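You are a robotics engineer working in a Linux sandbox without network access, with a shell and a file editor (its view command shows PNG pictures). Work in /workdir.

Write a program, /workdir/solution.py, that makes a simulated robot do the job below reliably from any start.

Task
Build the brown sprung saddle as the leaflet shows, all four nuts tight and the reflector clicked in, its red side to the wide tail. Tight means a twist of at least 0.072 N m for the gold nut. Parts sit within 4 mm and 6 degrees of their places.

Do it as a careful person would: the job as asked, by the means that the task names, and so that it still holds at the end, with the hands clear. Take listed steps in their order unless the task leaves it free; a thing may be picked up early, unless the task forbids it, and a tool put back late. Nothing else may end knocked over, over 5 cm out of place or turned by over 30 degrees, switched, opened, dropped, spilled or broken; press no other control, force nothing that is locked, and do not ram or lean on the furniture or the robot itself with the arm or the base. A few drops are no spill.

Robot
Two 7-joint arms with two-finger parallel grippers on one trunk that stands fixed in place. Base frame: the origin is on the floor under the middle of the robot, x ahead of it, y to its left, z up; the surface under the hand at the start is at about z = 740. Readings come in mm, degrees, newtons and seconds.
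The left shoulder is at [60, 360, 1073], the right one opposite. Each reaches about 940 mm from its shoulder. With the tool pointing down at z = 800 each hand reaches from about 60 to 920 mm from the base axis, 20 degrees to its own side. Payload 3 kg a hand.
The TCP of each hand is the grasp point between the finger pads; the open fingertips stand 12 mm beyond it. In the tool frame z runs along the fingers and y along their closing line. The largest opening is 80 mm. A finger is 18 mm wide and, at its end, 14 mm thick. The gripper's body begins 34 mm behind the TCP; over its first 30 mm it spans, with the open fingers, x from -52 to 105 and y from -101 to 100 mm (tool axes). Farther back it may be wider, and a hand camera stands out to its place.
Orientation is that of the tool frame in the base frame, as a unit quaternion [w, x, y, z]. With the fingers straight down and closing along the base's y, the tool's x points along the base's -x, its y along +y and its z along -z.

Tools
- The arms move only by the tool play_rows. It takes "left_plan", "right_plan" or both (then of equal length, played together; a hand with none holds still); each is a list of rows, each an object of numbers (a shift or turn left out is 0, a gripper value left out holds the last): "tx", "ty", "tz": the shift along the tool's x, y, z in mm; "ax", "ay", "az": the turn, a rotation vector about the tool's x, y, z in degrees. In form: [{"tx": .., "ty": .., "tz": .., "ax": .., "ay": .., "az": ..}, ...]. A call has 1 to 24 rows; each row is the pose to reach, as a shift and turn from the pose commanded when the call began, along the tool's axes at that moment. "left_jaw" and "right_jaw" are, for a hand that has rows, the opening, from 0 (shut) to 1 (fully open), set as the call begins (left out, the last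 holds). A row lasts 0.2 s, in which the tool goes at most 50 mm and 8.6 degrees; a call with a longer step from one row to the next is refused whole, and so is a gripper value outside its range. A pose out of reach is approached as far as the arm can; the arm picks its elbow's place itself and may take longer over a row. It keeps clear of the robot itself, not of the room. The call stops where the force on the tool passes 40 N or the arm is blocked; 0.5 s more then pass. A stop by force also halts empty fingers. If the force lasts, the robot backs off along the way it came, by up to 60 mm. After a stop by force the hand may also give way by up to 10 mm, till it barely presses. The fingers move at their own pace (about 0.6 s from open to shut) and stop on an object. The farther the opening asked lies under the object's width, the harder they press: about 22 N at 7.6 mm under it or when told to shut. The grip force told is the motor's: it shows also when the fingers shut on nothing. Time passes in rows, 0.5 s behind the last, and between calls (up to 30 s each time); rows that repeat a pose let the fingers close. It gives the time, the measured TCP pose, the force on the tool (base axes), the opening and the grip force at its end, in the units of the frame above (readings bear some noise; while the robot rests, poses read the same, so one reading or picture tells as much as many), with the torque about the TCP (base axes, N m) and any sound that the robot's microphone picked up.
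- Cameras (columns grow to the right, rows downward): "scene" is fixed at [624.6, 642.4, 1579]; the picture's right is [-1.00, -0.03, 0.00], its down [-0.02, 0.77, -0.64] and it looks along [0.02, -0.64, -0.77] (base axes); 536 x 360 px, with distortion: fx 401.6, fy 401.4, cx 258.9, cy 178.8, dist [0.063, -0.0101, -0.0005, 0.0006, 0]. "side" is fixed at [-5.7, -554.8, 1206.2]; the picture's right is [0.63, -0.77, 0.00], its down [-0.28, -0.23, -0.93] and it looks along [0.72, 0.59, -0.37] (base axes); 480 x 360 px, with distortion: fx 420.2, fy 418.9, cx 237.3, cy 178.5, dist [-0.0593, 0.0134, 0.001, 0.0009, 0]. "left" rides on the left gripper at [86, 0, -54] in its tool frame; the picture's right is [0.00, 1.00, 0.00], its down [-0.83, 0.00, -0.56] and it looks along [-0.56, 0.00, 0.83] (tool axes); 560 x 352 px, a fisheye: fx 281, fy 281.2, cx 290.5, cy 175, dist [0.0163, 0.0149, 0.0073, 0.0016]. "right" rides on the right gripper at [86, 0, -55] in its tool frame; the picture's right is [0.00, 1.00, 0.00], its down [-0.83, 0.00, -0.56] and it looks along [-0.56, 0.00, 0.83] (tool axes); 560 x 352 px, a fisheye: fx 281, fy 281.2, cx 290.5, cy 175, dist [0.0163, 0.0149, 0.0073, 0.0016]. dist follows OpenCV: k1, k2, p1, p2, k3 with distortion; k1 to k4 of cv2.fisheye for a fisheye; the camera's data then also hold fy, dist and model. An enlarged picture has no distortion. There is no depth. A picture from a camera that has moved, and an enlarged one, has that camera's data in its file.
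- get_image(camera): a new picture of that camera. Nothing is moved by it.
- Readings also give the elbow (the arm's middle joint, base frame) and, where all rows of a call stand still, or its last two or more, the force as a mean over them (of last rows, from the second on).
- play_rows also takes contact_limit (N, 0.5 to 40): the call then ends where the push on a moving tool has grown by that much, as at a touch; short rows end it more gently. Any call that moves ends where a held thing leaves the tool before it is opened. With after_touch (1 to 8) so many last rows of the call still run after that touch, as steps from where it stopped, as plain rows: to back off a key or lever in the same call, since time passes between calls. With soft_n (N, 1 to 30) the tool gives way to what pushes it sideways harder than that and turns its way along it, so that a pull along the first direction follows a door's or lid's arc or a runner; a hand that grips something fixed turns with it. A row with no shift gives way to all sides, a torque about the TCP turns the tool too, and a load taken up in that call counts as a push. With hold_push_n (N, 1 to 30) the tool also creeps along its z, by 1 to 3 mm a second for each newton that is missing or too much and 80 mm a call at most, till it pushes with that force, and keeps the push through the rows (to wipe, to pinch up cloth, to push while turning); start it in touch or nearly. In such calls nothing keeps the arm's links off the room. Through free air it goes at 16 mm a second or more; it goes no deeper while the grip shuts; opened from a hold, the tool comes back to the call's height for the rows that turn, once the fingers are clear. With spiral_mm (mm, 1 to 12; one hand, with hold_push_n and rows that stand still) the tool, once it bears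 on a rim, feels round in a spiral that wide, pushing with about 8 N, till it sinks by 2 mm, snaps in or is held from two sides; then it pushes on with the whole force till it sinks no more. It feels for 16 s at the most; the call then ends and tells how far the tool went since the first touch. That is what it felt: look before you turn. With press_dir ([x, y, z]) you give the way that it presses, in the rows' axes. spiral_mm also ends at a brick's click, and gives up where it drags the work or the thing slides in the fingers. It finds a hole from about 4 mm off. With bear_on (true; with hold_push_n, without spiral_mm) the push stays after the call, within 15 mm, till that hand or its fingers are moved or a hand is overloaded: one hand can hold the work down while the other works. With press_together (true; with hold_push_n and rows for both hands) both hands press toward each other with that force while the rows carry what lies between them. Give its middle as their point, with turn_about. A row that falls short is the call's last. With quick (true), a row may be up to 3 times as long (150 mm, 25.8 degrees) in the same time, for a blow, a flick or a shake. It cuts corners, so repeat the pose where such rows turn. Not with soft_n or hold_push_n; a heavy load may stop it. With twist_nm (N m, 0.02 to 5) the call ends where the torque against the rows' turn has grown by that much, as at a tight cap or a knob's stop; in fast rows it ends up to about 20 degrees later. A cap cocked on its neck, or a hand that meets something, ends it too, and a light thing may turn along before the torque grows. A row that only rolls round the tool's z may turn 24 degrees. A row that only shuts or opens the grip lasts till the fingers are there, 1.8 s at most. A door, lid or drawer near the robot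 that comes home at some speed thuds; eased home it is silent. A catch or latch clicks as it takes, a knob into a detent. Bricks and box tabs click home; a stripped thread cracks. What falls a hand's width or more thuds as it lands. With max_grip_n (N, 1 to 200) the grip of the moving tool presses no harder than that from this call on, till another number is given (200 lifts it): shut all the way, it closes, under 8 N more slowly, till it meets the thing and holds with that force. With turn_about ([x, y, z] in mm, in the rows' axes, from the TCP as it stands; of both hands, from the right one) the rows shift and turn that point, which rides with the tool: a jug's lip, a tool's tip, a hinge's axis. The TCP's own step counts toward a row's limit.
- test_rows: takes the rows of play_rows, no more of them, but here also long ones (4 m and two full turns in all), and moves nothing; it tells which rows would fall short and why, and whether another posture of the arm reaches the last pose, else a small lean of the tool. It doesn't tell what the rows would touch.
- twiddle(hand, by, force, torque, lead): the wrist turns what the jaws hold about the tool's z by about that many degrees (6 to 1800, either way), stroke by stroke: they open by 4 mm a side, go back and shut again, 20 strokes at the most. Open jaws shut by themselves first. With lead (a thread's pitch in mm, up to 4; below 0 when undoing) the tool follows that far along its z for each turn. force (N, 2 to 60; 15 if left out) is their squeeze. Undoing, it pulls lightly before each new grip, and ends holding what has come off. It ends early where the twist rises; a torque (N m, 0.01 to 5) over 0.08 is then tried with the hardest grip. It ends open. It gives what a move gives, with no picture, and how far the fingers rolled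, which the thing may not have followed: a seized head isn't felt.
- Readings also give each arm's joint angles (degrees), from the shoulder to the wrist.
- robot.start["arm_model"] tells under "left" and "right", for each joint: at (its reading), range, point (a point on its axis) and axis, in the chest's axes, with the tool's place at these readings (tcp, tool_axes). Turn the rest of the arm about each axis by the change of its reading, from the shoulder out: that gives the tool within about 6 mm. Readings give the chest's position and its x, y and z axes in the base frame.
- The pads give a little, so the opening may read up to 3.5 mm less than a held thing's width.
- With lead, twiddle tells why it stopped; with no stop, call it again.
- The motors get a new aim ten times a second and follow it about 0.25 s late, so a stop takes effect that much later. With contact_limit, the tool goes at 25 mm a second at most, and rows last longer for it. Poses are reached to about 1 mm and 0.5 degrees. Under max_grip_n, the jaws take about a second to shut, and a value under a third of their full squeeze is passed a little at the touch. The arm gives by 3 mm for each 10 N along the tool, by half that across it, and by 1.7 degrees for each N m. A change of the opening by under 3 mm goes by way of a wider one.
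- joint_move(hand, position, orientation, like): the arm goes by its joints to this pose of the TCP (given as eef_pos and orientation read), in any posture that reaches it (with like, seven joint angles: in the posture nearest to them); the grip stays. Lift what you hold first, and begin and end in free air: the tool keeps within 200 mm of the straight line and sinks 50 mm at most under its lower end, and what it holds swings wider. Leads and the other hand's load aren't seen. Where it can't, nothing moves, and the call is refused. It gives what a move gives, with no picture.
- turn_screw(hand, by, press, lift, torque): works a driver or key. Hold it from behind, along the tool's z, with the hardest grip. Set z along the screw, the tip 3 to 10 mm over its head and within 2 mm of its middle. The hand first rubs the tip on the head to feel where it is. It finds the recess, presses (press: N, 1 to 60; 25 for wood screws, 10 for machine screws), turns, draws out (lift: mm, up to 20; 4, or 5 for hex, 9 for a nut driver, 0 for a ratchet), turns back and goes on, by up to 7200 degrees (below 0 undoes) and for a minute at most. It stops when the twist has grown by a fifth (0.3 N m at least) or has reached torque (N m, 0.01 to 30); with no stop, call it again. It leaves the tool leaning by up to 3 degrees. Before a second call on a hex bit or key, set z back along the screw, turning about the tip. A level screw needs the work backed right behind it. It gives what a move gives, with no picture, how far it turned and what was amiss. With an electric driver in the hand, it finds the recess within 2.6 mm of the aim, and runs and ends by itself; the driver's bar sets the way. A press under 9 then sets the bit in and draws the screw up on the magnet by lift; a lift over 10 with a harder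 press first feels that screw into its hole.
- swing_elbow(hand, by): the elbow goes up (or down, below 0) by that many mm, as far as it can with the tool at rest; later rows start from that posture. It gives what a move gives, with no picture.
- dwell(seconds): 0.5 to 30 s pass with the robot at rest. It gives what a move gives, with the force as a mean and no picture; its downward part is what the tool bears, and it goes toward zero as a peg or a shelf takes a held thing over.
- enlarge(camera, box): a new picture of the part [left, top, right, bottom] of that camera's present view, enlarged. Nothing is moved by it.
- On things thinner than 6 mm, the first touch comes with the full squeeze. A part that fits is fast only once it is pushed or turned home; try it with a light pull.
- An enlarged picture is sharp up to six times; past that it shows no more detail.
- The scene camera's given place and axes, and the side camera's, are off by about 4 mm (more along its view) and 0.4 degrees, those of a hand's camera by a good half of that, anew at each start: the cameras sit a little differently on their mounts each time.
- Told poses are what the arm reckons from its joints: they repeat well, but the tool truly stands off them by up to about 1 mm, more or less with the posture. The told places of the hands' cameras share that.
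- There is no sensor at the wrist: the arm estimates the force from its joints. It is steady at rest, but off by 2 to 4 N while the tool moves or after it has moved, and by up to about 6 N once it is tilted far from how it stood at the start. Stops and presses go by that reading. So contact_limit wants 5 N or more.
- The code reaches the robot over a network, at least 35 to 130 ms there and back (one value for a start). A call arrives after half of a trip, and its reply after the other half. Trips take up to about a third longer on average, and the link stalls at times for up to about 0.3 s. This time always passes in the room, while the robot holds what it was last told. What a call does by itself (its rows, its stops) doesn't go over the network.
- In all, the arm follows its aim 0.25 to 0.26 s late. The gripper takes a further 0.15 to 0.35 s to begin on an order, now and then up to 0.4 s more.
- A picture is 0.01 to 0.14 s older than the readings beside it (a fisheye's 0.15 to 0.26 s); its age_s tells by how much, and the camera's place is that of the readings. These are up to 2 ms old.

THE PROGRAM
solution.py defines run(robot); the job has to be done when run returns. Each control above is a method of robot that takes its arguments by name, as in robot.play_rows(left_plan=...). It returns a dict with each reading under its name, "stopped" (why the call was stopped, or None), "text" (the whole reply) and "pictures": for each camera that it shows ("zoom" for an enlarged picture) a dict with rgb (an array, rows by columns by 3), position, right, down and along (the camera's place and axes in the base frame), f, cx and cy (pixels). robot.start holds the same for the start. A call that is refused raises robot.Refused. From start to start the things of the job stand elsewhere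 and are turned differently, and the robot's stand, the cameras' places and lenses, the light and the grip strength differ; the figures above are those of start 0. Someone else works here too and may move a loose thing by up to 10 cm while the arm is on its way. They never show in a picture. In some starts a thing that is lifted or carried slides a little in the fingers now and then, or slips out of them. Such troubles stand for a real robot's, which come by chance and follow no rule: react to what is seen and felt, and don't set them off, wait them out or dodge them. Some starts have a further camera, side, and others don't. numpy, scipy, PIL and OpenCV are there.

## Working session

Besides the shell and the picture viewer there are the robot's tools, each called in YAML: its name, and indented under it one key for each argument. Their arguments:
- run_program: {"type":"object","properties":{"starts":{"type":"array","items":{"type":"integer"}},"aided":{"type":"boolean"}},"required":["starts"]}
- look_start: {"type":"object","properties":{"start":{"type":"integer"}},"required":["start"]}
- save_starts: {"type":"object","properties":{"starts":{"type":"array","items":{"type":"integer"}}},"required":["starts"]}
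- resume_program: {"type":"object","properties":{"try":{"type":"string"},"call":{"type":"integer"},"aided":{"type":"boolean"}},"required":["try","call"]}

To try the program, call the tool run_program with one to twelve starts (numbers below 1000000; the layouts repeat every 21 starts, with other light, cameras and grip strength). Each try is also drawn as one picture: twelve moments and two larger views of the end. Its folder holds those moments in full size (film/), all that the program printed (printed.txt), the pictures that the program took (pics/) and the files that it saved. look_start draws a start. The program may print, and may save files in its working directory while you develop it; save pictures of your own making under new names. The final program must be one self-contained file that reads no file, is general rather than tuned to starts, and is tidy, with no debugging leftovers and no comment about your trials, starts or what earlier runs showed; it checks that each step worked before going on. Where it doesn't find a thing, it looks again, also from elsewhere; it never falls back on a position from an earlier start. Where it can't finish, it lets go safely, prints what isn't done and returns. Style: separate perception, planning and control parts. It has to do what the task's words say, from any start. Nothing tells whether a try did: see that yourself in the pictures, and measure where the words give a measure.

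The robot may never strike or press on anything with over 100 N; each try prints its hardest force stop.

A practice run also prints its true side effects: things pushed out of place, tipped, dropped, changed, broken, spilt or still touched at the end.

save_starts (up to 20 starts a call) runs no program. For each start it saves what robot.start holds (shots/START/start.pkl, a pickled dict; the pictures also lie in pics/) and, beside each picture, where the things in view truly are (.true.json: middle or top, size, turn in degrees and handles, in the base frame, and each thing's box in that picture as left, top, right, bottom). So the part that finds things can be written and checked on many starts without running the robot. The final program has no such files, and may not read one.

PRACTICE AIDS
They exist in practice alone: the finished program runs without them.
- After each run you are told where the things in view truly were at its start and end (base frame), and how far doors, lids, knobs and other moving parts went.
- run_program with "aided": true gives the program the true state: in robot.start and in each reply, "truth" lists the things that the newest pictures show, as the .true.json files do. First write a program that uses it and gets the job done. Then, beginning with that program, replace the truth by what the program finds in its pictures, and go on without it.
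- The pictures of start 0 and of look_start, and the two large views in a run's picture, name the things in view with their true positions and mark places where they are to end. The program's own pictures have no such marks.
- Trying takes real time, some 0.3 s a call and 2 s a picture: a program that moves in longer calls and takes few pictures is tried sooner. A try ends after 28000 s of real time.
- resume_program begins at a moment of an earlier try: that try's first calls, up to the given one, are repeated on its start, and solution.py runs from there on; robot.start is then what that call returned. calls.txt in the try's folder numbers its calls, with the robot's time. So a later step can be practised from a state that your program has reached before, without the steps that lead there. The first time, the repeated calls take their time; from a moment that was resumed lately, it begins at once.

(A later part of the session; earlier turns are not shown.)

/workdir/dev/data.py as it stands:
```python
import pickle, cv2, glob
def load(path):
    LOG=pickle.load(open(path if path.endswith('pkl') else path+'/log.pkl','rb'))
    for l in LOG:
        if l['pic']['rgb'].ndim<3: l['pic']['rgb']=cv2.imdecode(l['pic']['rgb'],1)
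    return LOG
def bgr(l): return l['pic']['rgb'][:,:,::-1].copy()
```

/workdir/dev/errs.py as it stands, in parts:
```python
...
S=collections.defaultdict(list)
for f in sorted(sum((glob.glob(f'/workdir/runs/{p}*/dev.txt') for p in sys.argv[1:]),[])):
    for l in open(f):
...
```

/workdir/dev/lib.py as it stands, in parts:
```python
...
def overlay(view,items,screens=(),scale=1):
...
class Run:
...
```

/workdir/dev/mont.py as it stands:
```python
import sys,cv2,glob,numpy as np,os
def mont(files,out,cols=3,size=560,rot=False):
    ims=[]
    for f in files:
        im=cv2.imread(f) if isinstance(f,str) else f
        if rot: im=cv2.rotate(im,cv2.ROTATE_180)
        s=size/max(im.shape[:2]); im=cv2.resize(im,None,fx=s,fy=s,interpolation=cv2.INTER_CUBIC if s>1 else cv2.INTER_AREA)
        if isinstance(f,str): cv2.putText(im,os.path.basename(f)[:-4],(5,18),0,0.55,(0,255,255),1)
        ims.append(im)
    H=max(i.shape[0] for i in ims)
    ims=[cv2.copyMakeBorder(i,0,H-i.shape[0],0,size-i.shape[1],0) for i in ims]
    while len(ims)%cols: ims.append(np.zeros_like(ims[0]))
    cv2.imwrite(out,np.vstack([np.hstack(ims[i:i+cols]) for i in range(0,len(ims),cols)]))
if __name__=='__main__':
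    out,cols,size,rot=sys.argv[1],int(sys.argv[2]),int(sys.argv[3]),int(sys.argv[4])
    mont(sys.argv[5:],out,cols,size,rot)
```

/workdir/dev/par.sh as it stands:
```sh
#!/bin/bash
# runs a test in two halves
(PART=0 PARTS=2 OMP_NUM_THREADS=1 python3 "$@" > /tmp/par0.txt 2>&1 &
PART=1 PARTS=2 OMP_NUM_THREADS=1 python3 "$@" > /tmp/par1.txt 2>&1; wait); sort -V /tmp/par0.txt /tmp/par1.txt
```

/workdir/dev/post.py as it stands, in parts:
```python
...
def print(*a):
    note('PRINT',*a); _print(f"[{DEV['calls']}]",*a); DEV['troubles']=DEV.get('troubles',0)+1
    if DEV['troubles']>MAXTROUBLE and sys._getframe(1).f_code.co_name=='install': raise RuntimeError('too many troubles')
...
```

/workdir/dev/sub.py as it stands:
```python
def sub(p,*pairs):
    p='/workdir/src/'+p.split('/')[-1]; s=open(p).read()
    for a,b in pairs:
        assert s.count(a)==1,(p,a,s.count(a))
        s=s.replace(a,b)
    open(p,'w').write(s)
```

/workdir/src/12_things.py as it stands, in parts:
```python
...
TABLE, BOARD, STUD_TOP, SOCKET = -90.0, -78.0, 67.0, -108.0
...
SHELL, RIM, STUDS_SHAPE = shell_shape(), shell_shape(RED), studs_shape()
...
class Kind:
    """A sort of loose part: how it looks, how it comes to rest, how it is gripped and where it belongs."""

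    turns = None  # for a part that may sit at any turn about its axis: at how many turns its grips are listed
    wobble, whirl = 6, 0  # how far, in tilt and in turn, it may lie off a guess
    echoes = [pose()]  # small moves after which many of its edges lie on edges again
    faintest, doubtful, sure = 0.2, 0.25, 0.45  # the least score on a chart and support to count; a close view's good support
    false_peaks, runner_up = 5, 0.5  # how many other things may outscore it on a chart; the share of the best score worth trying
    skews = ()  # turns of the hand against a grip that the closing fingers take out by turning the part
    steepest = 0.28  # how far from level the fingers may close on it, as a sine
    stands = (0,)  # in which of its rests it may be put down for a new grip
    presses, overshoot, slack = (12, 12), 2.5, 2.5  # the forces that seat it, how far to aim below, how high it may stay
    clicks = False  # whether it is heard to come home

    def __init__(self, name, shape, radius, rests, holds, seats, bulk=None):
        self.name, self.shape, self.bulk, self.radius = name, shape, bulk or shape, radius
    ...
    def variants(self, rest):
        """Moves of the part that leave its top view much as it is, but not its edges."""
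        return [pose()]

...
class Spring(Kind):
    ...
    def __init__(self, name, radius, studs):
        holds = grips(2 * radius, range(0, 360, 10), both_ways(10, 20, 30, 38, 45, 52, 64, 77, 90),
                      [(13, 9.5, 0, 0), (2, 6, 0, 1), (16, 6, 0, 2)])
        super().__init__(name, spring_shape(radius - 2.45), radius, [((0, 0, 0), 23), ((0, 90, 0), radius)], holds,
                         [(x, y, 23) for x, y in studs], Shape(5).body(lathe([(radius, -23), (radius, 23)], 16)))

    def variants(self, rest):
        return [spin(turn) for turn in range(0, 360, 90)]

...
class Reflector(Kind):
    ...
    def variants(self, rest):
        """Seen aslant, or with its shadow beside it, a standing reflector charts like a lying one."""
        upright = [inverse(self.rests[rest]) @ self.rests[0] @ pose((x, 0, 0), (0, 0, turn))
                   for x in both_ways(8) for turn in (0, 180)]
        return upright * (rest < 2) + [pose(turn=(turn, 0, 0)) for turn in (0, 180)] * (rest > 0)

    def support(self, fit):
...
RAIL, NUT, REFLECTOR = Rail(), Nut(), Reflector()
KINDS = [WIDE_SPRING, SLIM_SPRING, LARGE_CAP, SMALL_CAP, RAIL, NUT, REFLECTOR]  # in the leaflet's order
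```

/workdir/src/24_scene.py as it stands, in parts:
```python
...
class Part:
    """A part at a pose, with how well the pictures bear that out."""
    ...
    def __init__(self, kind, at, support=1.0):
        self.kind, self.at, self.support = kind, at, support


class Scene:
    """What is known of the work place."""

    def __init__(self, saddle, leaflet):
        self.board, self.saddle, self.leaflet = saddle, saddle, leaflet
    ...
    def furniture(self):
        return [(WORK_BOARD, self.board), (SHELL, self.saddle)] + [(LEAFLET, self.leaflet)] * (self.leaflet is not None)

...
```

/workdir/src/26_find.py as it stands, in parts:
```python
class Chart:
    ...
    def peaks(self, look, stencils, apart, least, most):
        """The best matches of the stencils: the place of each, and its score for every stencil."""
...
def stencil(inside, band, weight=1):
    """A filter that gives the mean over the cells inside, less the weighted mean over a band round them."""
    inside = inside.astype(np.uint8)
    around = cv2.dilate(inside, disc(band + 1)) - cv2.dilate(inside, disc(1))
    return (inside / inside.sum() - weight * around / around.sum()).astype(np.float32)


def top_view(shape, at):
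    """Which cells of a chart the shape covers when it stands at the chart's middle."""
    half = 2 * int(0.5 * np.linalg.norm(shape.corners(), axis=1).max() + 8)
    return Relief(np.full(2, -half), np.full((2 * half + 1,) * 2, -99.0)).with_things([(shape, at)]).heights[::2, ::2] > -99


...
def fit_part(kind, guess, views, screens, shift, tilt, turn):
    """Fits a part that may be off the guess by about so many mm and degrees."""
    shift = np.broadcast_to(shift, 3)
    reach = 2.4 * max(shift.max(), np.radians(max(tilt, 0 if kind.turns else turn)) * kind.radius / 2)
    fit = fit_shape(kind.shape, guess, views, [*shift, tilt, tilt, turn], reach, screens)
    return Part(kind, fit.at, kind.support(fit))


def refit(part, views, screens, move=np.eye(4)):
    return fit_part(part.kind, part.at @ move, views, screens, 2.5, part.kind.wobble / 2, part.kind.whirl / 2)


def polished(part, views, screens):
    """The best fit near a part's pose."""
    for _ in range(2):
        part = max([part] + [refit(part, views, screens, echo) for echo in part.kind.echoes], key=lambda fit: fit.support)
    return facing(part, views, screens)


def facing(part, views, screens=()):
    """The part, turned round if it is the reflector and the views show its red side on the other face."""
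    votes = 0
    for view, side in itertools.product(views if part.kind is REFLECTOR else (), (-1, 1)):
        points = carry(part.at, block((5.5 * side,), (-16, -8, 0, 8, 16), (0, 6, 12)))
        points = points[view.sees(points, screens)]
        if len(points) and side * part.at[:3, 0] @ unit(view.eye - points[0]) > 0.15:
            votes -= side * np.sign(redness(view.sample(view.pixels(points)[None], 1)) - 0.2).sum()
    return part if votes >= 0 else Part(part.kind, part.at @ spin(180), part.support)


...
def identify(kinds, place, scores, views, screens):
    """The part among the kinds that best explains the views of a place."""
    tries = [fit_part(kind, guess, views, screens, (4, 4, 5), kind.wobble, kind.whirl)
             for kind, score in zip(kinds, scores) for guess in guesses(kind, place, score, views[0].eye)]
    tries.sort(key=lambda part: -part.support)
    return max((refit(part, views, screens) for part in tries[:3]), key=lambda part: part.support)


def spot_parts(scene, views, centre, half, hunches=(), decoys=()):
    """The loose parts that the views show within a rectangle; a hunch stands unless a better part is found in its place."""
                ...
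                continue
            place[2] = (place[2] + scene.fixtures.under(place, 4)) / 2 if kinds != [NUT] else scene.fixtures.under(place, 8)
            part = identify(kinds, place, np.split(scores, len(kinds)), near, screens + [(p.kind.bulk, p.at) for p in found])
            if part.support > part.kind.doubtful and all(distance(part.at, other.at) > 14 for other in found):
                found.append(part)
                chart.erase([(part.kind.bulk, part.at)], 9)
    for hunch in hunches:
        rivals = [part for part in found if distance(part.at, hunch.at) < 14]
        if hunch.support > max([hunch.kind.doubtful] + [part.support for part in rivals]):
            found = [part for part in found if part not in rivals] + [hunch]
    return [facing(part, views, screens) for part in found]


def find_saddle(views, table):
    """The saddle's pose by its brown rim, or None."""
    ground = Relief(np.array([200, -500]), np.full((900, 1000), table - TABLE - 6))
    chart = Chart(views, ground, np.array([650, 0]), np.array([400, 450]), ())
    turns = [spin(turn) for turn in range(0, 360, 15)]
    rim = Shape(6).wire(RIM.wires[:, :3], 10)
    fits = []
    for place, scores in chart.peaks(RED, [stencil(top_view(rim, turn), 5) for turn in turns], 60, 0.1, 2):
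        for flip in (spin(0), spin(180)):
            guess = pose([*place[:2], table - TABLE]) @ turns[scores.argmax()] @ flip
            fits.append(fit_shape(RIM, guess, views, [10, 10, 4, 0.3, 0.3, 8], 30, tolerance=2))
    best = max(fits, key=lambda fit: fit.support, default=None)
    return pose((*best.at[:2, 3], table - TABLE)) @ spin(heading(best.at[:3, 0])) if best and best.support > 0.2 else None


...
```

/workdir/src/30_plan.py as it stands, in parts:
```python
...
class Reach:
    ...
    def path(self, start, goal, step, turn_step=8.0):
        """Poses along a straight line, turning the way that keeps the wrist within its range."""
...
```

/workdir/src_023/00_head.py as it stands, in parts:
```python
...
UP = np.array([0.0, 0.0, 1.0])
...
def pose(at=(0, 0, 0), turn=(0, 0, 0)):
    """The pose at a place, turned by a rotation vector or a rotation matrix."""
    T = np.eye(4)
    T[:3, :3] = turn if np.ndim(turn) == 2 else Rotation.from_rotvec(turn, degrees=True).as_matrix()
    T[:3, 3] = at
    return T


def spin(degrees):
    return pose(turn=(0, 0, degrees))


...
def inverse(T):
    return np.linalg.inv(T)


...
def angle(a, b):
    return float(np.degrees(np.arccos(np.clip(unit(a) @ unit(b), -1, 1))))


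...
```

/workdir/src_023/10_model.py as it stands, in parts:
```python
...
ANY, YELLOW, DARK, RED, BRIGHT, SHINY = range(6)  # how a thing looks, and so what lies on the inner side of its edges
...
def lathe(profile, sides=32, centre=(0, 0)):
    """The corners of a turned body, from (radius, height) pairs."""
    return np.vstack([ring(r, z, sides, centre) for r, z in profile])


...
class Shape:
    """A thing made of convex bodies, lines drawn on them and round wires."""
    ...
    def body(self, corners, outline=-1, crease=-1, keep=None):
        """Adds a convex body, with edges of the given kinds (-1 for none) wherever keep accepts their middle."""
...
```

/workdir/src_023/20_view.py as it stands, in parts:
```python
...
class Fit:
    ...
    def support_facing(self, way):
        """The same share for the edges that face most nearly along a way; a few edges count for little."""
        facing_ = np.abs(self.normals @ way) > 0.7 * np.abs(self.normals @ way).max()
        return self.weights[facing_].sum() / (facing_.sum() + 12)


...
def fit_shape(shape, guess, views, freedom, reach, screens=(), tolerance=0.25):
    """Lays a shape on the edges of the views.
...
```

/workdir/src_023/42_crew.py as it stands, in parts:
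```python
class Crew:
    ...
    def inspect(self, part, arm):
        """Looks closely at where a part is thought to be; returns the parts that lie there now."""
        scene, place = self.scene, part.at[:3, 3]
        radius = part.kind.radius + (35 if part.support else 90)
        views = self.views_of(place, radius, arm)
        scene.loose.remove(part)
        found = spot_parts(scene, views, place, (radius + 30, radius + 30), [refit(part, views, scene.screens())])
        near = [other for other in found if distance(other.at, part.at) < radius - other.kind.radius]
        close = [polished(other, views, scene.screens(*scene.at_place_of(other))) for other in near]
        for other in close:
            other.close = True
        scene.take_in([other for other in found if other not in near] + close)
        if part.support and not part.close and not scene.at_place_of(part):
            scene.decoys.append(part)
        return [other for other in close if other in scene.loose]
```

View /tmp/a.png

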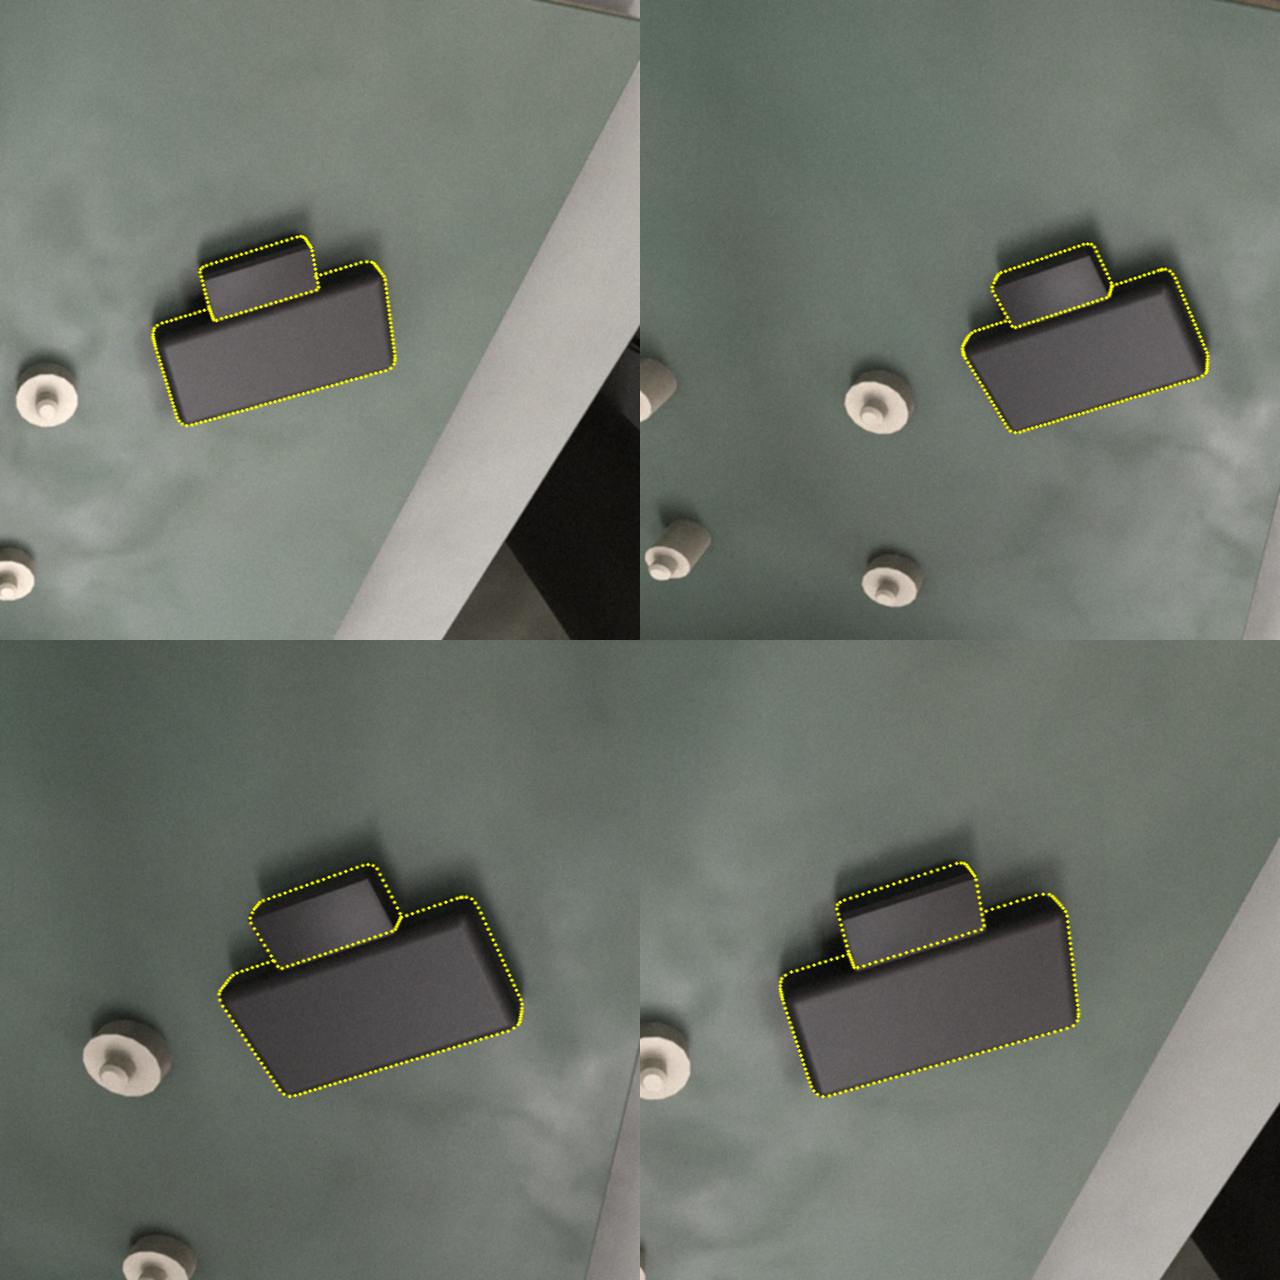

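```bash
cd /workdir; rm -rf src_028; cp -r src src_028; cat > /tmp/e.py <<'EOF'
import sys; sys.path.insert(0,'dev')
from sub import sub
sub('26_find.py',
('''    fits = []
    for place, scores in chart.peaks(RED, [stencil(top_view(rim, turn), 5) for turn in turns], 60, 0.1, 2):
        for flip in (spin(0), spin(180)):
            guess = pose([*place[:2], table - TABLE]) @ turns[scores.argmax()] @ flip
            fits.append(fit_shape(RIM, guess, views, [10, 10, 4, 0.3, 0.3, 8], 30, tolerance=2))
''','''    peaks = chart.peaks(RED, [stencil(top_view(rim, turn), 5) for turn in turns], 60, 0.05, 2)
    fits = [fit_shape(RIM, pose([*place[:2], table - TABLE]) @ turn, views, [10, 10, 4, 0.3, 0.3, 8], 30, tolerance=2)
            for (place, _), turn in itertools.product(peaks, turns[::2])]
'''),
("best and best.support > 0.2 else None","best and best.support > 0.15 else None"),
('''    tries.sort(key=lambda part: -part.support)
    return max((refit(part, views, screens) for part in tries[:3]), key=lambda part: part.support)
''','''    tries.sort(key=lambda part: -part.merit())
    return max((refit(part, views, screens) for part in tries[:3]), key=Part.merit)
'''),
('''        if hunch.support > max([hunch.kind.doubtful] + [part.support for part in rivals]):
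''','''        if hunch.support > hunch.kind.doubtful and all(hunch.merit() > part.merit() for part in rivals):
'''),
('''def facing(part, views, screens=()):''','''def settled(part, views, screens):
    """The best fit near a part's pose, as a part of its own size or of the other one."""
    tries = [[fit_part(kind, part.at @ variant, views, screens, (4, 4, 5), kind.wobble, kind.whirl) for variant in kind.variants(0)]
             for kind in KINDS if type(kind) is type(part.kind) and kind is not part.kind]
    return max((polished(max(fits, key=Part.merit), views, screens) for fits in [[part]] + tries), key=Part.merit)


def facing(part, views, screens=()):'''))
sub('24_scene.py',
('''        self.kind, self.at, self.support = kind, at, support

''','''        self.kind, self.at, self.support = kind, at, support

    def merit(self):
        """The support, fit for comparing parts of different kinds."""
        return self.support * self.kind.weight

'''))
sub('12_things.py',
('''    false_peaks, runner_up =''','''    weight = 1.0  # how much its support counts against that of another kind
    false_peaks, runner_up ='''),
('''                         [(x, y, 23) for x, y in studs], Shape(5).body(lathe([(radius, -23), (radius, 23)], 16)))
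''','''                         [(x, y, 23) for x, y in studs], Shape(5).body(lathe([(radius, -23), (radius, 23)], 16)))
        self.weight = (radius / 19) ** 0.6  # a slim coil finds edges all over a wide one, but not the other way round
'''),
('''        """Seen aslant, or with its shadow beside it, a standing reflector charts like a lying one."""
        upright = [inverse(self.rests[rest]) @ self.rests[0] @ pose((x, 0, 0), (0, 0, turn))
                   for x in both_ways(8) for turn in (0, 180)]
        return upright * (rest < 2) + [pose(turn=(turn, 0, 0)) for turn in (0, 180)] * (rest > 0)
''','''        """It can stand on any of its narrow sides; seen aslant, or with its shadow beside it, it then charts like a lying one."""
        stances = [pose((x, 0, 0)) for x in both_ways(8)]
        stances += [pose((0, 0, rise), (roll, 0, 0)) for roll, rise in ((37, 3), (-37, 3), (90, 8), (-90, 8), (180, 0))]
        standing = [inverse(self.rests[rest]) @ self.rests[0] @ stance @ spin(turn) for stance in stances for turn in (0, 180)]
        return standing * (rest < 2) + [pose(turn=(turn, 0, 0)) for turn in (0, 180)] * (rest > 0)
'''))
sub('42_crew.py',
("close = [polished(other, views","close = [settled(other, views"))
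EOF
python3 /tmp/e.py; cat > /tmp/t.py <<'EOF'
import sys,time; sys.path.insert(0,'dev')
from lib import *
R=Run('028_start20')
part=int(os.environ.get('PART',0)); parts=int(os.environ.get('PARTS',1))
n=0
for k,l in enumerate(R.log):
    if l['f']!='spot_parts': continue
    e=R[k]; sc,V,c,half=e['args'][:4]
    if not (np.abs(np.array([872,-364])-c[:2])<np.array(half)).all() or k>372: continue
    n+=1
    if n%parts!=part: continue
    sc.missing=lambda kind:1*(kind is REFLECTOR)
    t0=time.time(); F=spot_parts(sc,V,c,half,decoys=[p for p in e['out'] if p.kind is RAIL and p.support>.5])
    f=lambda F:' '.join(f"[{'T' if d<20 else 'f'} {p.support:.2f}"+(f" d{d:.0f} tilt{angle(p.at[:3,2],UP):.0f}]" if d<20 else ']') for p in F if p.kind is REFLECTOR for d in [np.linalg.norm(p.at[:3,3]-[872.9,-364,763])])
    print(k,l['by'],f(e['out']),'->',f(F),f'{time.time()-t0:.0f}s',flush=True)
EOF
timeout 560 dev/par.sh /tmp/t.py
```

```text
(no output)
```

```bash
cd /workdir; cat /tmp/par0.txt /tmp/par1.txt; pgrep -fa t.py
```

```text
21 _chart [T 0.29 d7 tilt95] [f 0.26] [f 0.26] -> [T 0.51 d1 tilt38] [f 0.32] [f 0.42] 52s
220 _chart [f 0.33] [f 0.26] -> [T 0.52 d1 tilt37] [f 0.32] [f 0.29] [f 0.28] [f 0.26] [f 0.31] [f 0.27] 73s
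229 _chart [f 0.28] -> [f 0.25] [T 0.54 d1 tilt38] [f 0.29] [f 0.44] 76s
243 inspect  -> [T 0.64 d1 tilt37] 16s
251 _chart [f 0.30] [f 0.28] -> [T 0.38 d2 tilt38] [f 0.32] [f 0.25] [f 0.34] [f 0.34] [f 0.42] 108s
263 _chart [T 0.29 d17 tilt69] [f 0.29] -> [T 0.52 d1 tilt38] [f 0.26] [f 0.30] [f 0.27] [f 0.32] [f 0.28] [f 0.26] [f 0.28] 94s
270 inspect  -> [T 0.42 d0 tilt37] 11s
290 _chart [f 0.27] [f 0.29] -> [f 0.27] [T 0.52 d1 tilt38] [f 0.33] [f 0.35] [f 0.26] 94s
313 inspect  -> [T 0.45 d0 tilt37] 13s
6 _chart [T 0.28 d8 tilt5] [f 0.29] [f 0.36] [f 0.27] -> [T 0.38 d1 tilt38] [f 0.30] [f 0.28] [f 0.37] [f 0.37] [f 0.28] 47s
216 inspect  -> [T 0.42 d0 tilt37] 7s
228 _chart  -> [T 0.42 d2 tilt11] [f 0.34] [f 0.26] [f 0.37] [f 0.29] [f 0.29] [f 0.28] 69s
233 _chart [T 0.26 d10 tilt7] [f 0.25] [f 0.27] -> [T 0.52 d1 tilt37] [f 0.36] [f 0.27] [f 0.25] [f 0.28] [f 0.27] [f 0.28] [f 0.26] 67s
247 inspect  -> [T 0.42 d0 tilt37] 8s
259 _chart [f 0.28] -> [f 0.27] [T 0.53 d1 tilt37] [f 0.26] [f 0.42] 108s
267 inspect  -> [T 0.28 d17 tilt35] [T 0.26 d16 tilt43] 24s
271 _chart [f 0.25] [f 0.35] [f 0.27] [f 0.27] -> [T 0.28 d2 tilt19] [f 0.28] [f 0.38] [f 0.26] [f 0.32] [f 0.32] [f 0.26] 90s
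298 _chart [T 0.29 d4 tilt11] [f 0.26] [f 0.27] [f 0.26] -> [T 0.51 d1 tilt37] [f 0.40] [f 0.29] [f 0.35] [f 0.26] [f 0.29] 88s
```

```bash
cd /workdir; cat > /tmp/e.py <<'EOF'
import sys; sys.path.insert(0,'dev')
from sub import sub
sub('12_things.py',
('''        stances = [pose((x, 0, 0)) for x in both_ways(8)]
        stances += [pose((0, 0, rise), (roll, 0, 0)) for roll, rise in ((37, 3), (-37, 3), (90, 8), (-90, 8), (180, 0))]
        standing = [inverse(self.rests[rest]) @ self.rests[0] @ stance @ spin(turn) for stance in stances for turn in (0, 180)]
        return standing * (rest < 2) + [pose(turn=(turn, 0, 0)) for turn in (0, 180)] * (rest > 0)
''','''        rolled = [pose((0, 0, rise), (roll, 0, 0)) for roll, rise in ((37, 3), (-37, 3), (90, 8), (-90, 8), (180, 0))]
        stances = [pose((x, 0, 0)) for x in both_ways(8)] * (rest < 2) + rolled * (rest == 0)
        standing = [inverse(self.rests[rest]) @ self.rests[0] @ stance @ spin(turn) for stance in stances for turn in (0, 180)]
        return standing + [pose(turn=(turn, 0, 0)) for turn in (0, 180)] * (rest > 0)
'''))
EOF
python3 /tmp/e.py; sed -i 's/k>372/k>272/' /tmp/t.py; timeout 570 dev/par.sh /tmp/t.py; echo; cat /tmp/par0.txt /tmp/par1.txt | wc -l
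```

```text
6 _chart [T 0.28 d8 tilt5] [f 0.29] [f 0.36] [f 0.27] -> [T 0.38 d1 tilt38] [f 0.30] [f 0.28] [f 0.37] [f 0.37] [f 0.28] 58s
21 _chart [T 0.29 d7 tilt95] [f 0.26] [f 0.26] -> [T 0.51 d1 tilt38] [f 0.32] [f 0.42] 62s
216 inspect  -> [T 0.42 d0 tilt37] 9s
220 _chart [f 0.33] [f 0.26] -> [T 0.52 d1 tilt37] [f 0.32] [f 0.29] [f 0.28] [f 0.26] [f 0.31] [f 0.27] 72s
228 _chart  -> [T 0.42 d2 tilt11] [f 0.34] [f 0.26] [f 0.37] [f 0.29] [f 0.29] [f 0.28] 69s
229 _chart [f 0.28] -> [f 0.25] [T 0.54 d1 tilt38] [f 0.29] [f 0.44] 70s
233 _chart [T 0.26 d10 tilt7] [f 0.25] [f 0.27] -> [T 0.52 d1 tilt37] [f 0.36] [f 0.27] [f 0.25] [f 0.28] [f 0.27] [f 0.28] [f 0.26] 70s
243 inspect  -> [T 0.64 d1 tilt37] 15s
247 inspect  -> [T 0.42 d0 tilt37] 10s
251 _chart [f 0.30] [f 0.28] -> [T 0.38 d2 tilt38] [f 0.32] [f 0.25] [f 0.34] [f 0.30] [f 0.42] 77s
259 _chart [f 0.28] -> [f 0.27] [T 0.53 d1 tilt37] [f 0.26] [f 0.42] 88s
263 _chart [T 0.29 d17 tilt69] [f 0.29] -> [T 0.52 d1 tilt38] [f 0.32] [f 0.28] [f 0.31] [f 0.28] [f 0.26] [f 0.28] 81s
267 inspect  ->  20s
270 inspect  -> [T 0.42 d0 tilt37] 9s
271 _chart [f 0.25] [f 0.35] [f 0.27] [f 0.27] -> [T 0.28 d2 tilt19] [f 0.28] [f 0.38] [f 0.26] [f 0.32] [f 0.32] [f 0.26] 72s

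15
```

```bash
cd /workdir; cat > /tmp/t2.py <<'EOF'
import sys,time; sys.path.insert(0,'dev')
from lib import *
R=Run('028_start20'); ims=[]
for k in (216,247,267,313):
    e=R[k]; sc,V,c,half=e['args'][:4]
    true=Part(REFLECTOR,R[371]['out'].at)
    p=settled(refit(true,V,sc.furniture()[1:]),V,sc.furniture()[1:])
    f=fit_shape(REFLECTOR.shape,p.at,V,[1,1,1,1,1,1],2,sc.furniture()[1:])
    print(k,c,p.support,p.at[:3,3],angle(p.at[:3,2],UP),f.support,[f.support_facing(p.at[:3,i]) for i in range(3)])
    ims+= [overlay(v,[(REFLECTOR.shape,p.at)]) for v in V]
mont(ims,'/tmp/a.png',4,480)
EOF
python3 /tmp/t2.py
```

```text
216 [ 876.62 -365.98  757.23] 0.422874186925795 [ 872.99 -364.13  762.78] 36.86467802560708 0.42216896571884893 [np.float64(0.3893834710077993), np.float64(0.4914138692869399), np.float64(0.4200243065696928)]
247 [ 880.69 -363.09  757.25] 0.4215554204209845 [ 872.75 -364.37  763.2 ] 36.926791674217434 0.42084574138285075 [np.float64(0.4038304899445695), np.float64(0.6333719597856687), np.float64(0.40326833261481626)]
267 [ 813.63 -318.    770.12] 0.4716720145550927 [ 871.81 -363.83  763.88] 36.96834768273034 0.46824543285644493 [np.float64(0.4675465278985257), np.float64(0.5204495436108391), np.float64(0.4032665522063205)]
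313 [ 876.53 -364.38  760.5 ] 0.4569388826198257 [ 872.88 -364.2   762.98] 36.928707408772105 0.48625868870018835 [np.float64(0.4255590872898813), np.float64(0.4052960386130193), np.float64(0.4956064887232475)]
```

View /tmp/a.png

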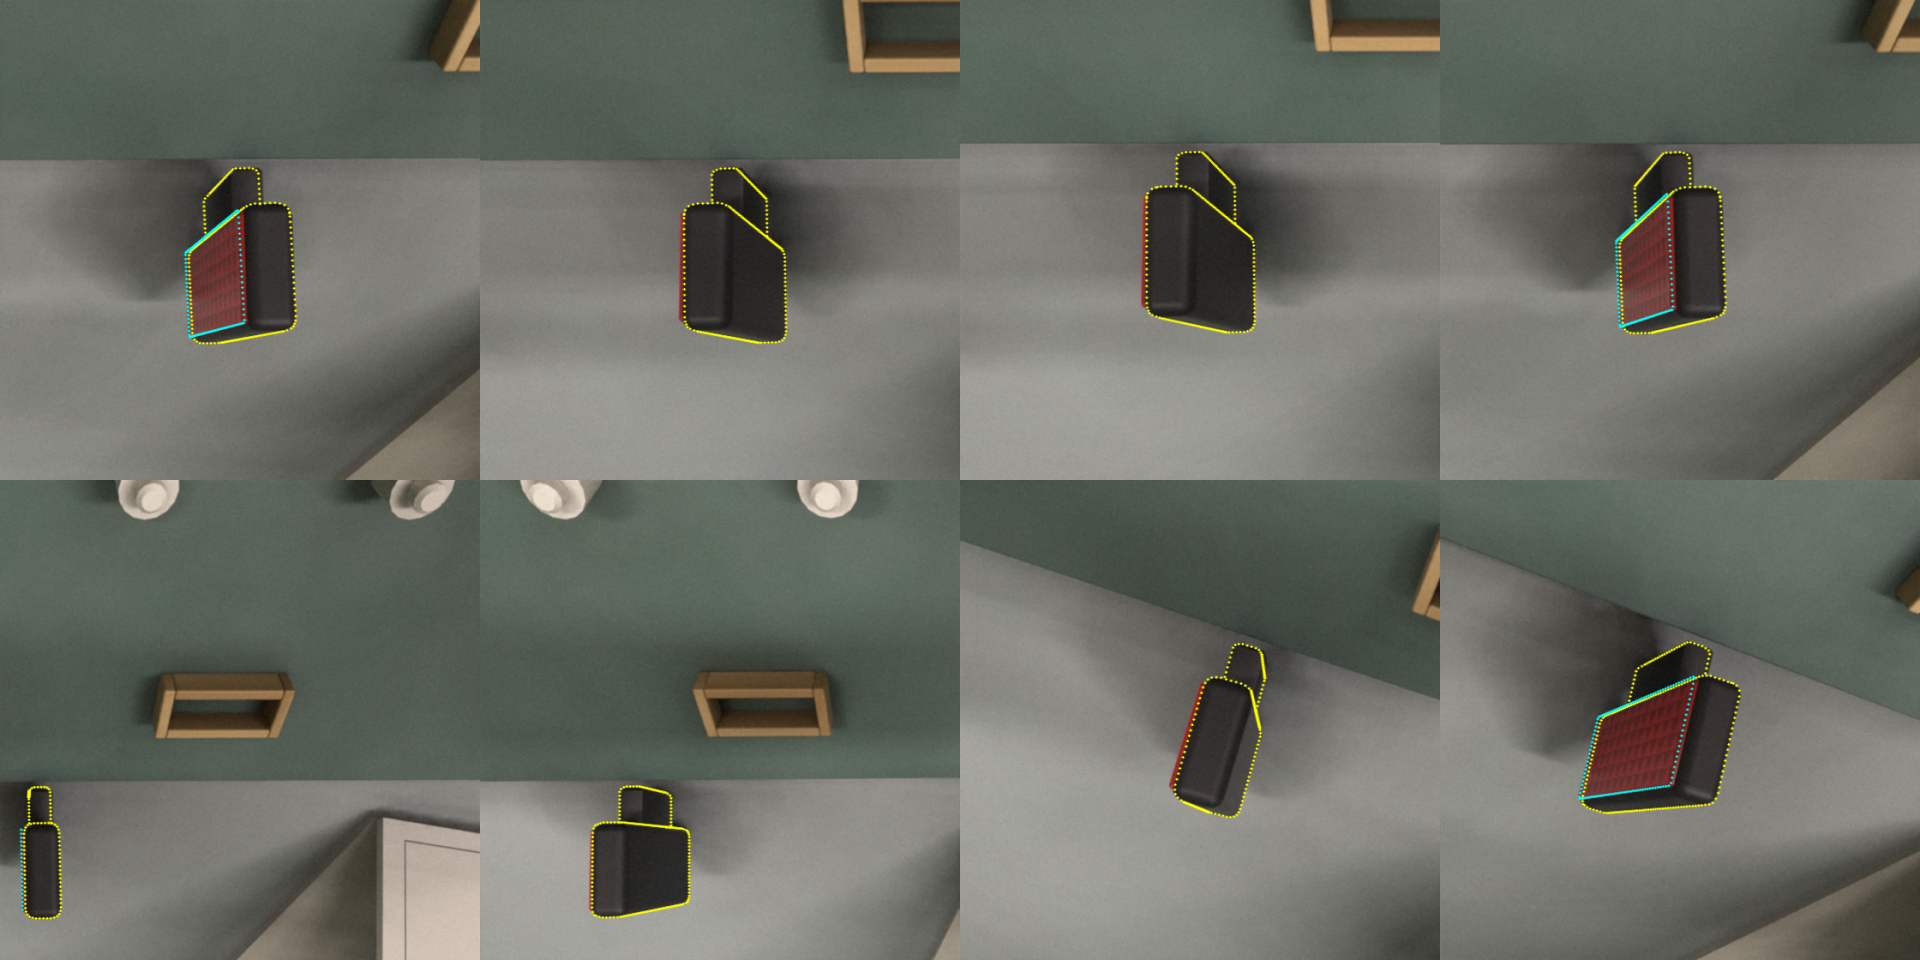

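```bash
cd /workdir; grep -h "polished/inspect.*reflector" runs/02[0-8]_*/dev.txt /dev/null -H | sed 's/runs\///; s/\/dev.txt//; s/polished\/inspect//' | awk '{for(i=1;i<=NF;i++) if($i=="sup") s=$(i+1); print s, $0}' | sort -n | cut -c1-170 | head -70
```

```text
0.25 021_start2:[207 435s] #95  1s reflector [783.8 243.3 775.6] tilt 11 sup 0.25 err [-104.2  212.3   15.6] truetilt 0 dyaw -10 moved [0. 0. 0.]
0.25 028_start52:[224 536s] #98  1s reflector [811.5 192.4 768.5] tilt 5 sup 0.25 moved [0. 0. 0.]
0.26 020_start8:[39 98s] #16  1s reflector [ 730.7 -177.9  774.2] tilt 9 sup 0.26 err [-62.3 141.1   2.2] truetilt 0 dyaw -59 moved [-0.1  0.1 -0.7]
0.26 023_start21:[1077 2233s] #392  1s reflector [753.8  14.1 853.4] tilt 5 sup 0.26 err [-43.2 168.1  96.4] truetilt 90 dyaw 32 moved [0. 0. 0.]
0.27 020_start2:[88 282s] #152  1s reflector [527.5 208.1 771.3] tilt 2 sup 0.27 err [-360.5  177.1   11.3] truetilt 0 dyaw -4 moved [-3.  -0.9  6.2]
0.27 028_start50:[252 619s] #122  1s reflector [760.1  91.9 768.3] tilt 6 sup 0.27 moved [0. 0. 0.]
0.28 020_start2:[52 152s] #67  1s reflector [438.5 355.4 752.7] tilt 1 sup 0.28 err [-449.5  324.4   -7.3] truetilt 0 dyaw -3 moved [ 2.3  2.1 -3.8]
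0.28 020_start2:[60 183s] #85  1s reflector [454.9 317.2 755. ] tilt 4 sup 0.28 err [-433.1  286.2   -5. ] truetilt 0 dyaw -2 moved [0. 0. 0.]
0.28 020_start2:[68 212s] #105  1s reflector [446.7 265.9 753.5] tilt 17 sup 0.28 err [-441.3  234.9   -6.5] truetilt 0 dyaw -4 moved [ 0.2  7.2 -0.3]
0.28 028_start44:[204 462s] #94  1s reflector [813.1 203.6 749.2] tilt 92 sup 0.28 moved [0. 0. 0.]
0.29 020_start2:[32 79s] #20  1s reflector [526.7 291.6 772.9] tilt 2 sup 0.29 err [-361.3  260.6   12.9] truetilt 0 dyaw -2 moved [-0.8 -0.2  1.6]
0.29 020_start2:[84 269s] #142  1s reflector [532.5 162.2 761.1] tilt 2 sup 0.29 err [-355.5  131.2    1.1] truetilt 0 dyaw -4 moved [ -0.2 -10.6   0.5]
0.29 020_start2:[92 294s] #161  1s reflector [530.7 280.6 764.2] tilt 8 sup 0.29 err [-357.3  249.6    4.2] truetilt 0 dyaw 1 moved [-1.6 -0.4  3.4]
0.29 023_start21:[230 494s] #98  1s reflector [810.5 193.2 769. ] tilt 6 sup 0.29 err [  2.5 363.2  -3. ] truetilt 0 dyaw -147 moved [-0.2  0.   0.3]
0.29 028_start44:[183 419s] #84  1s reflector [ 806.5 -276.1  778. ] tilt 16 sup 0.29 moved [ 0.4 -0.  -0.6]
0.30 020_start2:[132 445s] #247  1s reflector [448.6 353.2 747.1] tilt 3 sup 0.30 err [-439.4  322.2  -12.9] truetilt 0 dyaw -3 moved [ 0.5  0.2 -1.1]
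0.30 020_start2:[68 212s] #106  1s reflector [454.1 216.  748.6] tilt 3 sup 0.30 err [-433.9  185.   -11.4] truetilt 0 dyaw -2 moved [0. 0. 0.]
0.30 023_start21:[1316 3078s] #544  1s reflector [701.6 -28.2 834.7] tilt 85 sup 0.30 err [-72.4 164.8  73.7] truetilt 100 dyaw 36 moved [0. 0. 0.]
0.31 020_start2:[108 361s] #198  1s reflector [452.8 137.8 766.1] tilt 12 sup 0.31 err [-435.2  106.8    6.1] truetilt 0 dyaw -3 moved [ 0.1 -8.9 -0.1]
0.31 020_start2:[36 91s] #27  1s reflector [458.2 325.7 754.8] tilt 3 sup 0.31 err [-429.8  294.7   -5.2] truetilt 0 dyaw -4 moved [-0.5 -7.8  0.9]
0.31 023_start24:[940 1873s] #307  1s reflector [ 678. -280.  774.] tilt 11 sup 0.31 err [-1.  5.  8.] truetilt 66 dyaw -4 moved [0. 0. 0.]
0.32 020_start2:[108 361s] #197  1s reflector [452.7 122.6 766.3] tilt 12 sup 0.32 err [-435.3   91.6    6.3] truetilt 0 dyaw -3 moved [-0.1 -1.9  0.2]
0.32 020_start2:[116 390s] #217  1s reflector [535.9 149.  754.2] tilt 3 sup 0.32 err [-352.1  118.    -5.8] truetilt 0 dyaw -2 moved [ 1.1 -1.8 -2.1]
0.32 020_start2:[132 445s] #248  1s reflector [451.8 378.4 753.4] tilt 102 sup 0.32 err [-436.2  347.4   -6.6] truetilt 0 dyaw -22 moved [-3.1 -7.   5.3]
0.32 020_start2:[136 458s] #254  1s reflector [523.1 289.8 779.5] tilt 1 sup 0.32 err [-364.9  258.8   19.5] truetilt 0 dyaw -3 moved [-2.7 -2.3  5. ]
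0.32 020_start2:[64 199s] #95  1s reflector [531.7 232.5 762.7] tilt 3 sup 0.32 err [-356.3  201.5    2.7] truetilt 0 dyaw -2 moved [ 1.1  3.1 -1.8]
0.32 021_start11:[905 1676s] #235  1s reflector [ 877.4 -185.5  775.1] tilt 7 sup 0.32 err [  5.4 -15.5   3.1] truetilt 0 dyaw -179 moved [-0.3 -0.  -1. ]
0.32 021_start11:[905 1676s] #236  1s reflector [ 876.5 -211.5  780.3] tilt 6 sup 0.32 err [  4.5 -41.5   8.3] truetilt 0 dyaw -176 moved [ 3.3 -0.8  1.4]
0.32 025_start21:[1463 3248s] #251  1s reflector [ 593.  -300.1  756.7] tilt 96 sup 0.32 err [-1.  -0.1 -0.3] truetilt 90 dyaw -175 moved [-0.1  0.   0. ]
0.33 020_start2:[40 110s] #39  1s reflector [532.5 239.6 761.5] tilt 2 sup 0.33 err [-355.5  208.6    1.5] truetilt 0 dyaw -2 moved [ -0.  -11.5   0.1]
0.33 020_start2:[72 225s] #115  1s reflector [532.3 179.  761.4] tilt 1 sup 0.33 err [-355.7  148.     1.4] truetilt 0 dyaw -3 moved [ 1.1  4.6 -2.1]
0.33 021_start11:[929 1769s] #259  1s reflector [ 877.9 -186.6  776.3] tilt 5 sup 0.33 err [  5.9 -16.6   4.3] truetilt 0 dyaw 179 moved [0.1 0.  0.1]
0.33 023_start21:[48 108s] #21  1s reflector [554.1 335.8 757.7] tilt 92 sup 0.33 err [-253.9  505.8  -14.3] truetilt 0 dyaw 163 moved [0. 0. 0.]
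0.33 028_start53:[772 1590s] #191  2s reflector [ 893.1 -182.3  753.7] tilt 7 sup 0.33 moved [0. 0. 0.]
0.34 020_start2:[44 128s] #48  1s reflector [462.7 284.  759.9] tilt 25 sup 0.34 err [-425.3  253.    -0.1] truetilt 0 dyaw -4 moved [-2.  -0.8  3.5]
0.34 020_start2:[48 140s] #58  1s reflector [533.6 207.2 759.2] tilt 2 sup 0.34 err [-354.4  176.2   -0.8] truetilt 0 dyaw -3 moved [ 2.1  0.3 -4.2]
0.35 020_start2:[128 428s] #239  1s reflector [903.4  31.9 744. ] tilt 88 sup 0.35 err [ 15.4   0.9 -16. ] truetilt 0 dyaw -33 moved [ 0.  0. -0.]
0.35 020_start2:[144 481s] #262  1s reflector [453.1 298.7 756.8] tilt 1 sup 0.35 err [-434.9  267.7   -3.2] truetilt 0 dyaw -4 moved [0. 0. 0.]
0.35 021_start11:[893 1636s] #220  1s reflector [ 894.8 -182.4  751.6] tilt 5 sup 0.35 err [ 22.8 -12.4 -20.4] truetilt 0 dyaw -3 moved [0. 0. 0.]
0.35 021_start8:[211 473s] #94  1s reflector [ 779.4 -152.8  769.2] tilt 5 sup 0.35 err [-13.6 162.2  -2.8] truetilt 0 dyaw 123 moved [0.1 0.1 3.2]
0.35 023_start21:[1073 2205s] #386  1s reflector [ 722.4 -115.2  773.9] tilt 18 sup 0.35 err [-74.6  38.8  16.9] truetilt 90 dyaw -60 moved [-3.1  2.1 -4.1]
0.37 020_start2:[100 330s] #179  1s reflector [480.4 195.5 745.6] tilt 9 sup 0.37 err [-407.6  164.5  -14.4] truetilt 0 dyaw 177 moved [0.2 0.1 0.4]
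0.37 020_start2:[100 330s] #180  1s reflector [480.2 214.2 745.2] tilt 9 sup 0.37 err [-407.8  183.2  -14.8] truetilt 0 dyaw 177 moved [-1.2 -0.  -7.8]
0.37 020_start2:[96 312s] #170  1s reflector [464.2 266.5 741.4] tilt 88 sup 0.37 err [-423.8  235.5  -18.6] truetilt 0 dyaw -8 moved [0.  6.9 0.1]
0.37 022_start11:[845 1605s] #210  1s reflector [ 893.4 -182.2  753.5] tilt 7 sup 0.37 err [ 21.4 -12.2 -18.5] truetilt 0 dyaw -4 moved [0. 0. 0.]
0.37 023_start21:[1073 2205s] #387  1s reflector [ 797.6 -155.8  758.5] tilt 88 sup 0.37 err [ 0.6 -1.8  1.5] truetilt 90 dyaw 10 moved [0. 0. 0.]
0.37 023_start31:[161 367s] #70  1s reflector [858.9 128.3 753.8] tilt 15 sup 0.37 err [162.9 468.3 -18.2] truetilt 0 dyaw 49 moved [ 0.3 -0.2  0.8]
0.37 023_start4:[811 1503s] #225  1s reflector [ 848.2 -434.2  749.4] tilt 14 sup 0.37 err [-18.8 -35.2 -10.6] truetilt 0 dyaw -81 moved [-0.6  2.7 -2.1]
0.37 025_start21:[1437 3176s] #242  1s reflector [ 592.8 -300.1  756.9] tilt 94 sup 0.37 err [-1.2 -0.1 -0.1] truetilt 90 dyaw -176 moved [-0.  0.  0.]
0.37 025_start21:[1492 3303s] #263  1s reflector [ 592.5 -299.5  757.1] tilt 94 sup 0.37 err [-1.5  0.5  0.1] truetilt 90 dyaw -177 moved [-0.  0.  0.]
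0.38 020_start2:[112 377s] #208  1s reflector [536.  108.9 754.1] tilt 2 sup 0.38 err [-352.    77.9   -5.9] truetilt 0 dyaw -3 moved [ 1.2  0.1 -2.4]
0.38 020_start2:[40 110s] #38  1s reflector [529.7 291.4 766.7] tilt 2 sup 0.38 err [-358.3  260.4    6.7] truetilt 0 dyaw -2 moved [-0.5  8.8  1. ]
0.38 025_start21:[1419 3123s] #237  2s reflector [ 593.1 -300.   756.9] tilt 94 sup 0.38 err [-0.9  0.  -0.1] truetilt 90 dyaw 179 moved [0. 0. 0.]
0.39 020_start2:[76 235s] #123  1s reflector [530.8 279.8 764. ] tilt 7 sup 0.39 err [-357.2  248.8    4. ] truetilt 0 dyaw 1 moved [ 2.9  0.9 -5.3]
0.39 023_start21:[977 1879s] #316  1s reflector [ 797.5 -169.   757.2] tilt 89 sup 0.39 err [-0.5  0.   0.2] truetilt 90 dyaw -10 moved [ 0.  0. -0.]
0.39 025_start21:[1010 1950s] #66  1s reflector [ 782.4 -292.   758. ] tilt 92 sup 0.39 err [-0.6  0.   1. ] truetilt 90 dyaw -176 moved [ 0. -0. -0.]
0.39 025_start21:[1210 2614s] #169  1s reflector [ 788.7 -297.5  757.4] tilt 93 sup 0.39 err [-0.3 -0.5  0.4] truetilt 90 dyaw -175 moved [-0.1 -0.   0. ]
0.40 023_start21:[1121 2366s] #416  1s reflector [ 798.3 -172.5  757.9] tilt 88 sup 0.40 err [-0.7 -0.5  0.9] truetilt 90 dyaw 37 moved [ 0.4 -0.4 -0.1]
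0.40 023_start21:[1139 2444s] #432  1s reflector [ 824.8 -138.3  760.3] tilt 101 sup 0.40 err [-1.2 -0.3  3.3] truetilt 90 dyaw -175 moved [-0.   0.  -0.1]
0.41 020_start2:[124 414s] #232  1s reflector [903.8  31.9 755.5] tilt 86 sup 0.41 err [15.8  0.9 -4.5] truetilt 0 dyaw -168 moved [ 0. -0. -0.]
0.41 023_start4:[811 1503s] #224  1s reflector [ 848.8 -367.9  750.1] tilt 13 sup 0.41 err [-18.2  31.1  -9.9] truetilt 0 dyaw -81 moved [ 0.1 -4.2  0.4]
0.41 025_start21:[1368 3005s] #219  1s reflector [ 592.9 -299.5  756.9] tilt 92 sup 0.41 err [-1.1  0.5 -0.1] truetilt 90 dyaw 170 moved [ 0.  0. -0.]
0.42 020_start2:[128 428s] #240  1s reflector [929.1  -8.9 741.6] tilt 88 sup 0.42 err [ 41.1 -39.9 -18.4] truetilt 0 dyaw 163 moved [ 6.4 -5.8  0.2]
0.44 023_start21:[1224 2748s] #486  1s reflector [ 768.7 -151.1  757.3] tilt 93 sup 0.44 err [-1.3 -0.1  0.3] truetilt 90 dyaw 166 moved [ 0. -0.  0.]
0.44 025_start21:[1344 2936s] #214  1s reflector [ 593.5 -299.2  757.7] tilt 92 sup 0.44 err [-0.5  0.8  0.7] truetilt 90 dyaw -179 moved [0. 0. 0.]
0.45 021_start11:[905 1676s] #237  2s reflector [ 872.2 -168.9  771.8] tilt 1 sup 0.45 err [ 0.2  1.1 -0.2] truetilt 0 dyaw -0 moved [0. 0. 0.]
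0.45 023_start21:[1130 2403s] #424  1s reflector [ 813.2 -161.2  756.5] tilt 82 sup 0.45 err [ 0.2 -2.2 -0.5] truetilt 90 dyaw -14 moved [-0.1 -0.  -0.1]
0.45 023_start21:[1167 2564s] #457  1s reflector [ 770.3 -152.   758.5] tilt 90 sup 0.45 err [ 0.3 -1.   1.5] truetilt 90 dyaw -62 moved [0. 0. 0.]
0.45 025_start21:[1110 2334s] #134  2s reflector [ 789.6 -297.2  757.7] tilt 92 sup 0.45 err [-0.4 -0.2  0.7] truetilt 90 dyaw 177 moved [-0.  0.  0.]
0.45 025_start21:[1151 2446s] #148  1s reflector [ 592.6 -299.   757.9] tilt 92 sup 0.45 err [-0.4 -0.   0.9] truetilt 90 dyaw -173 moved [0. 0. 0.]
```

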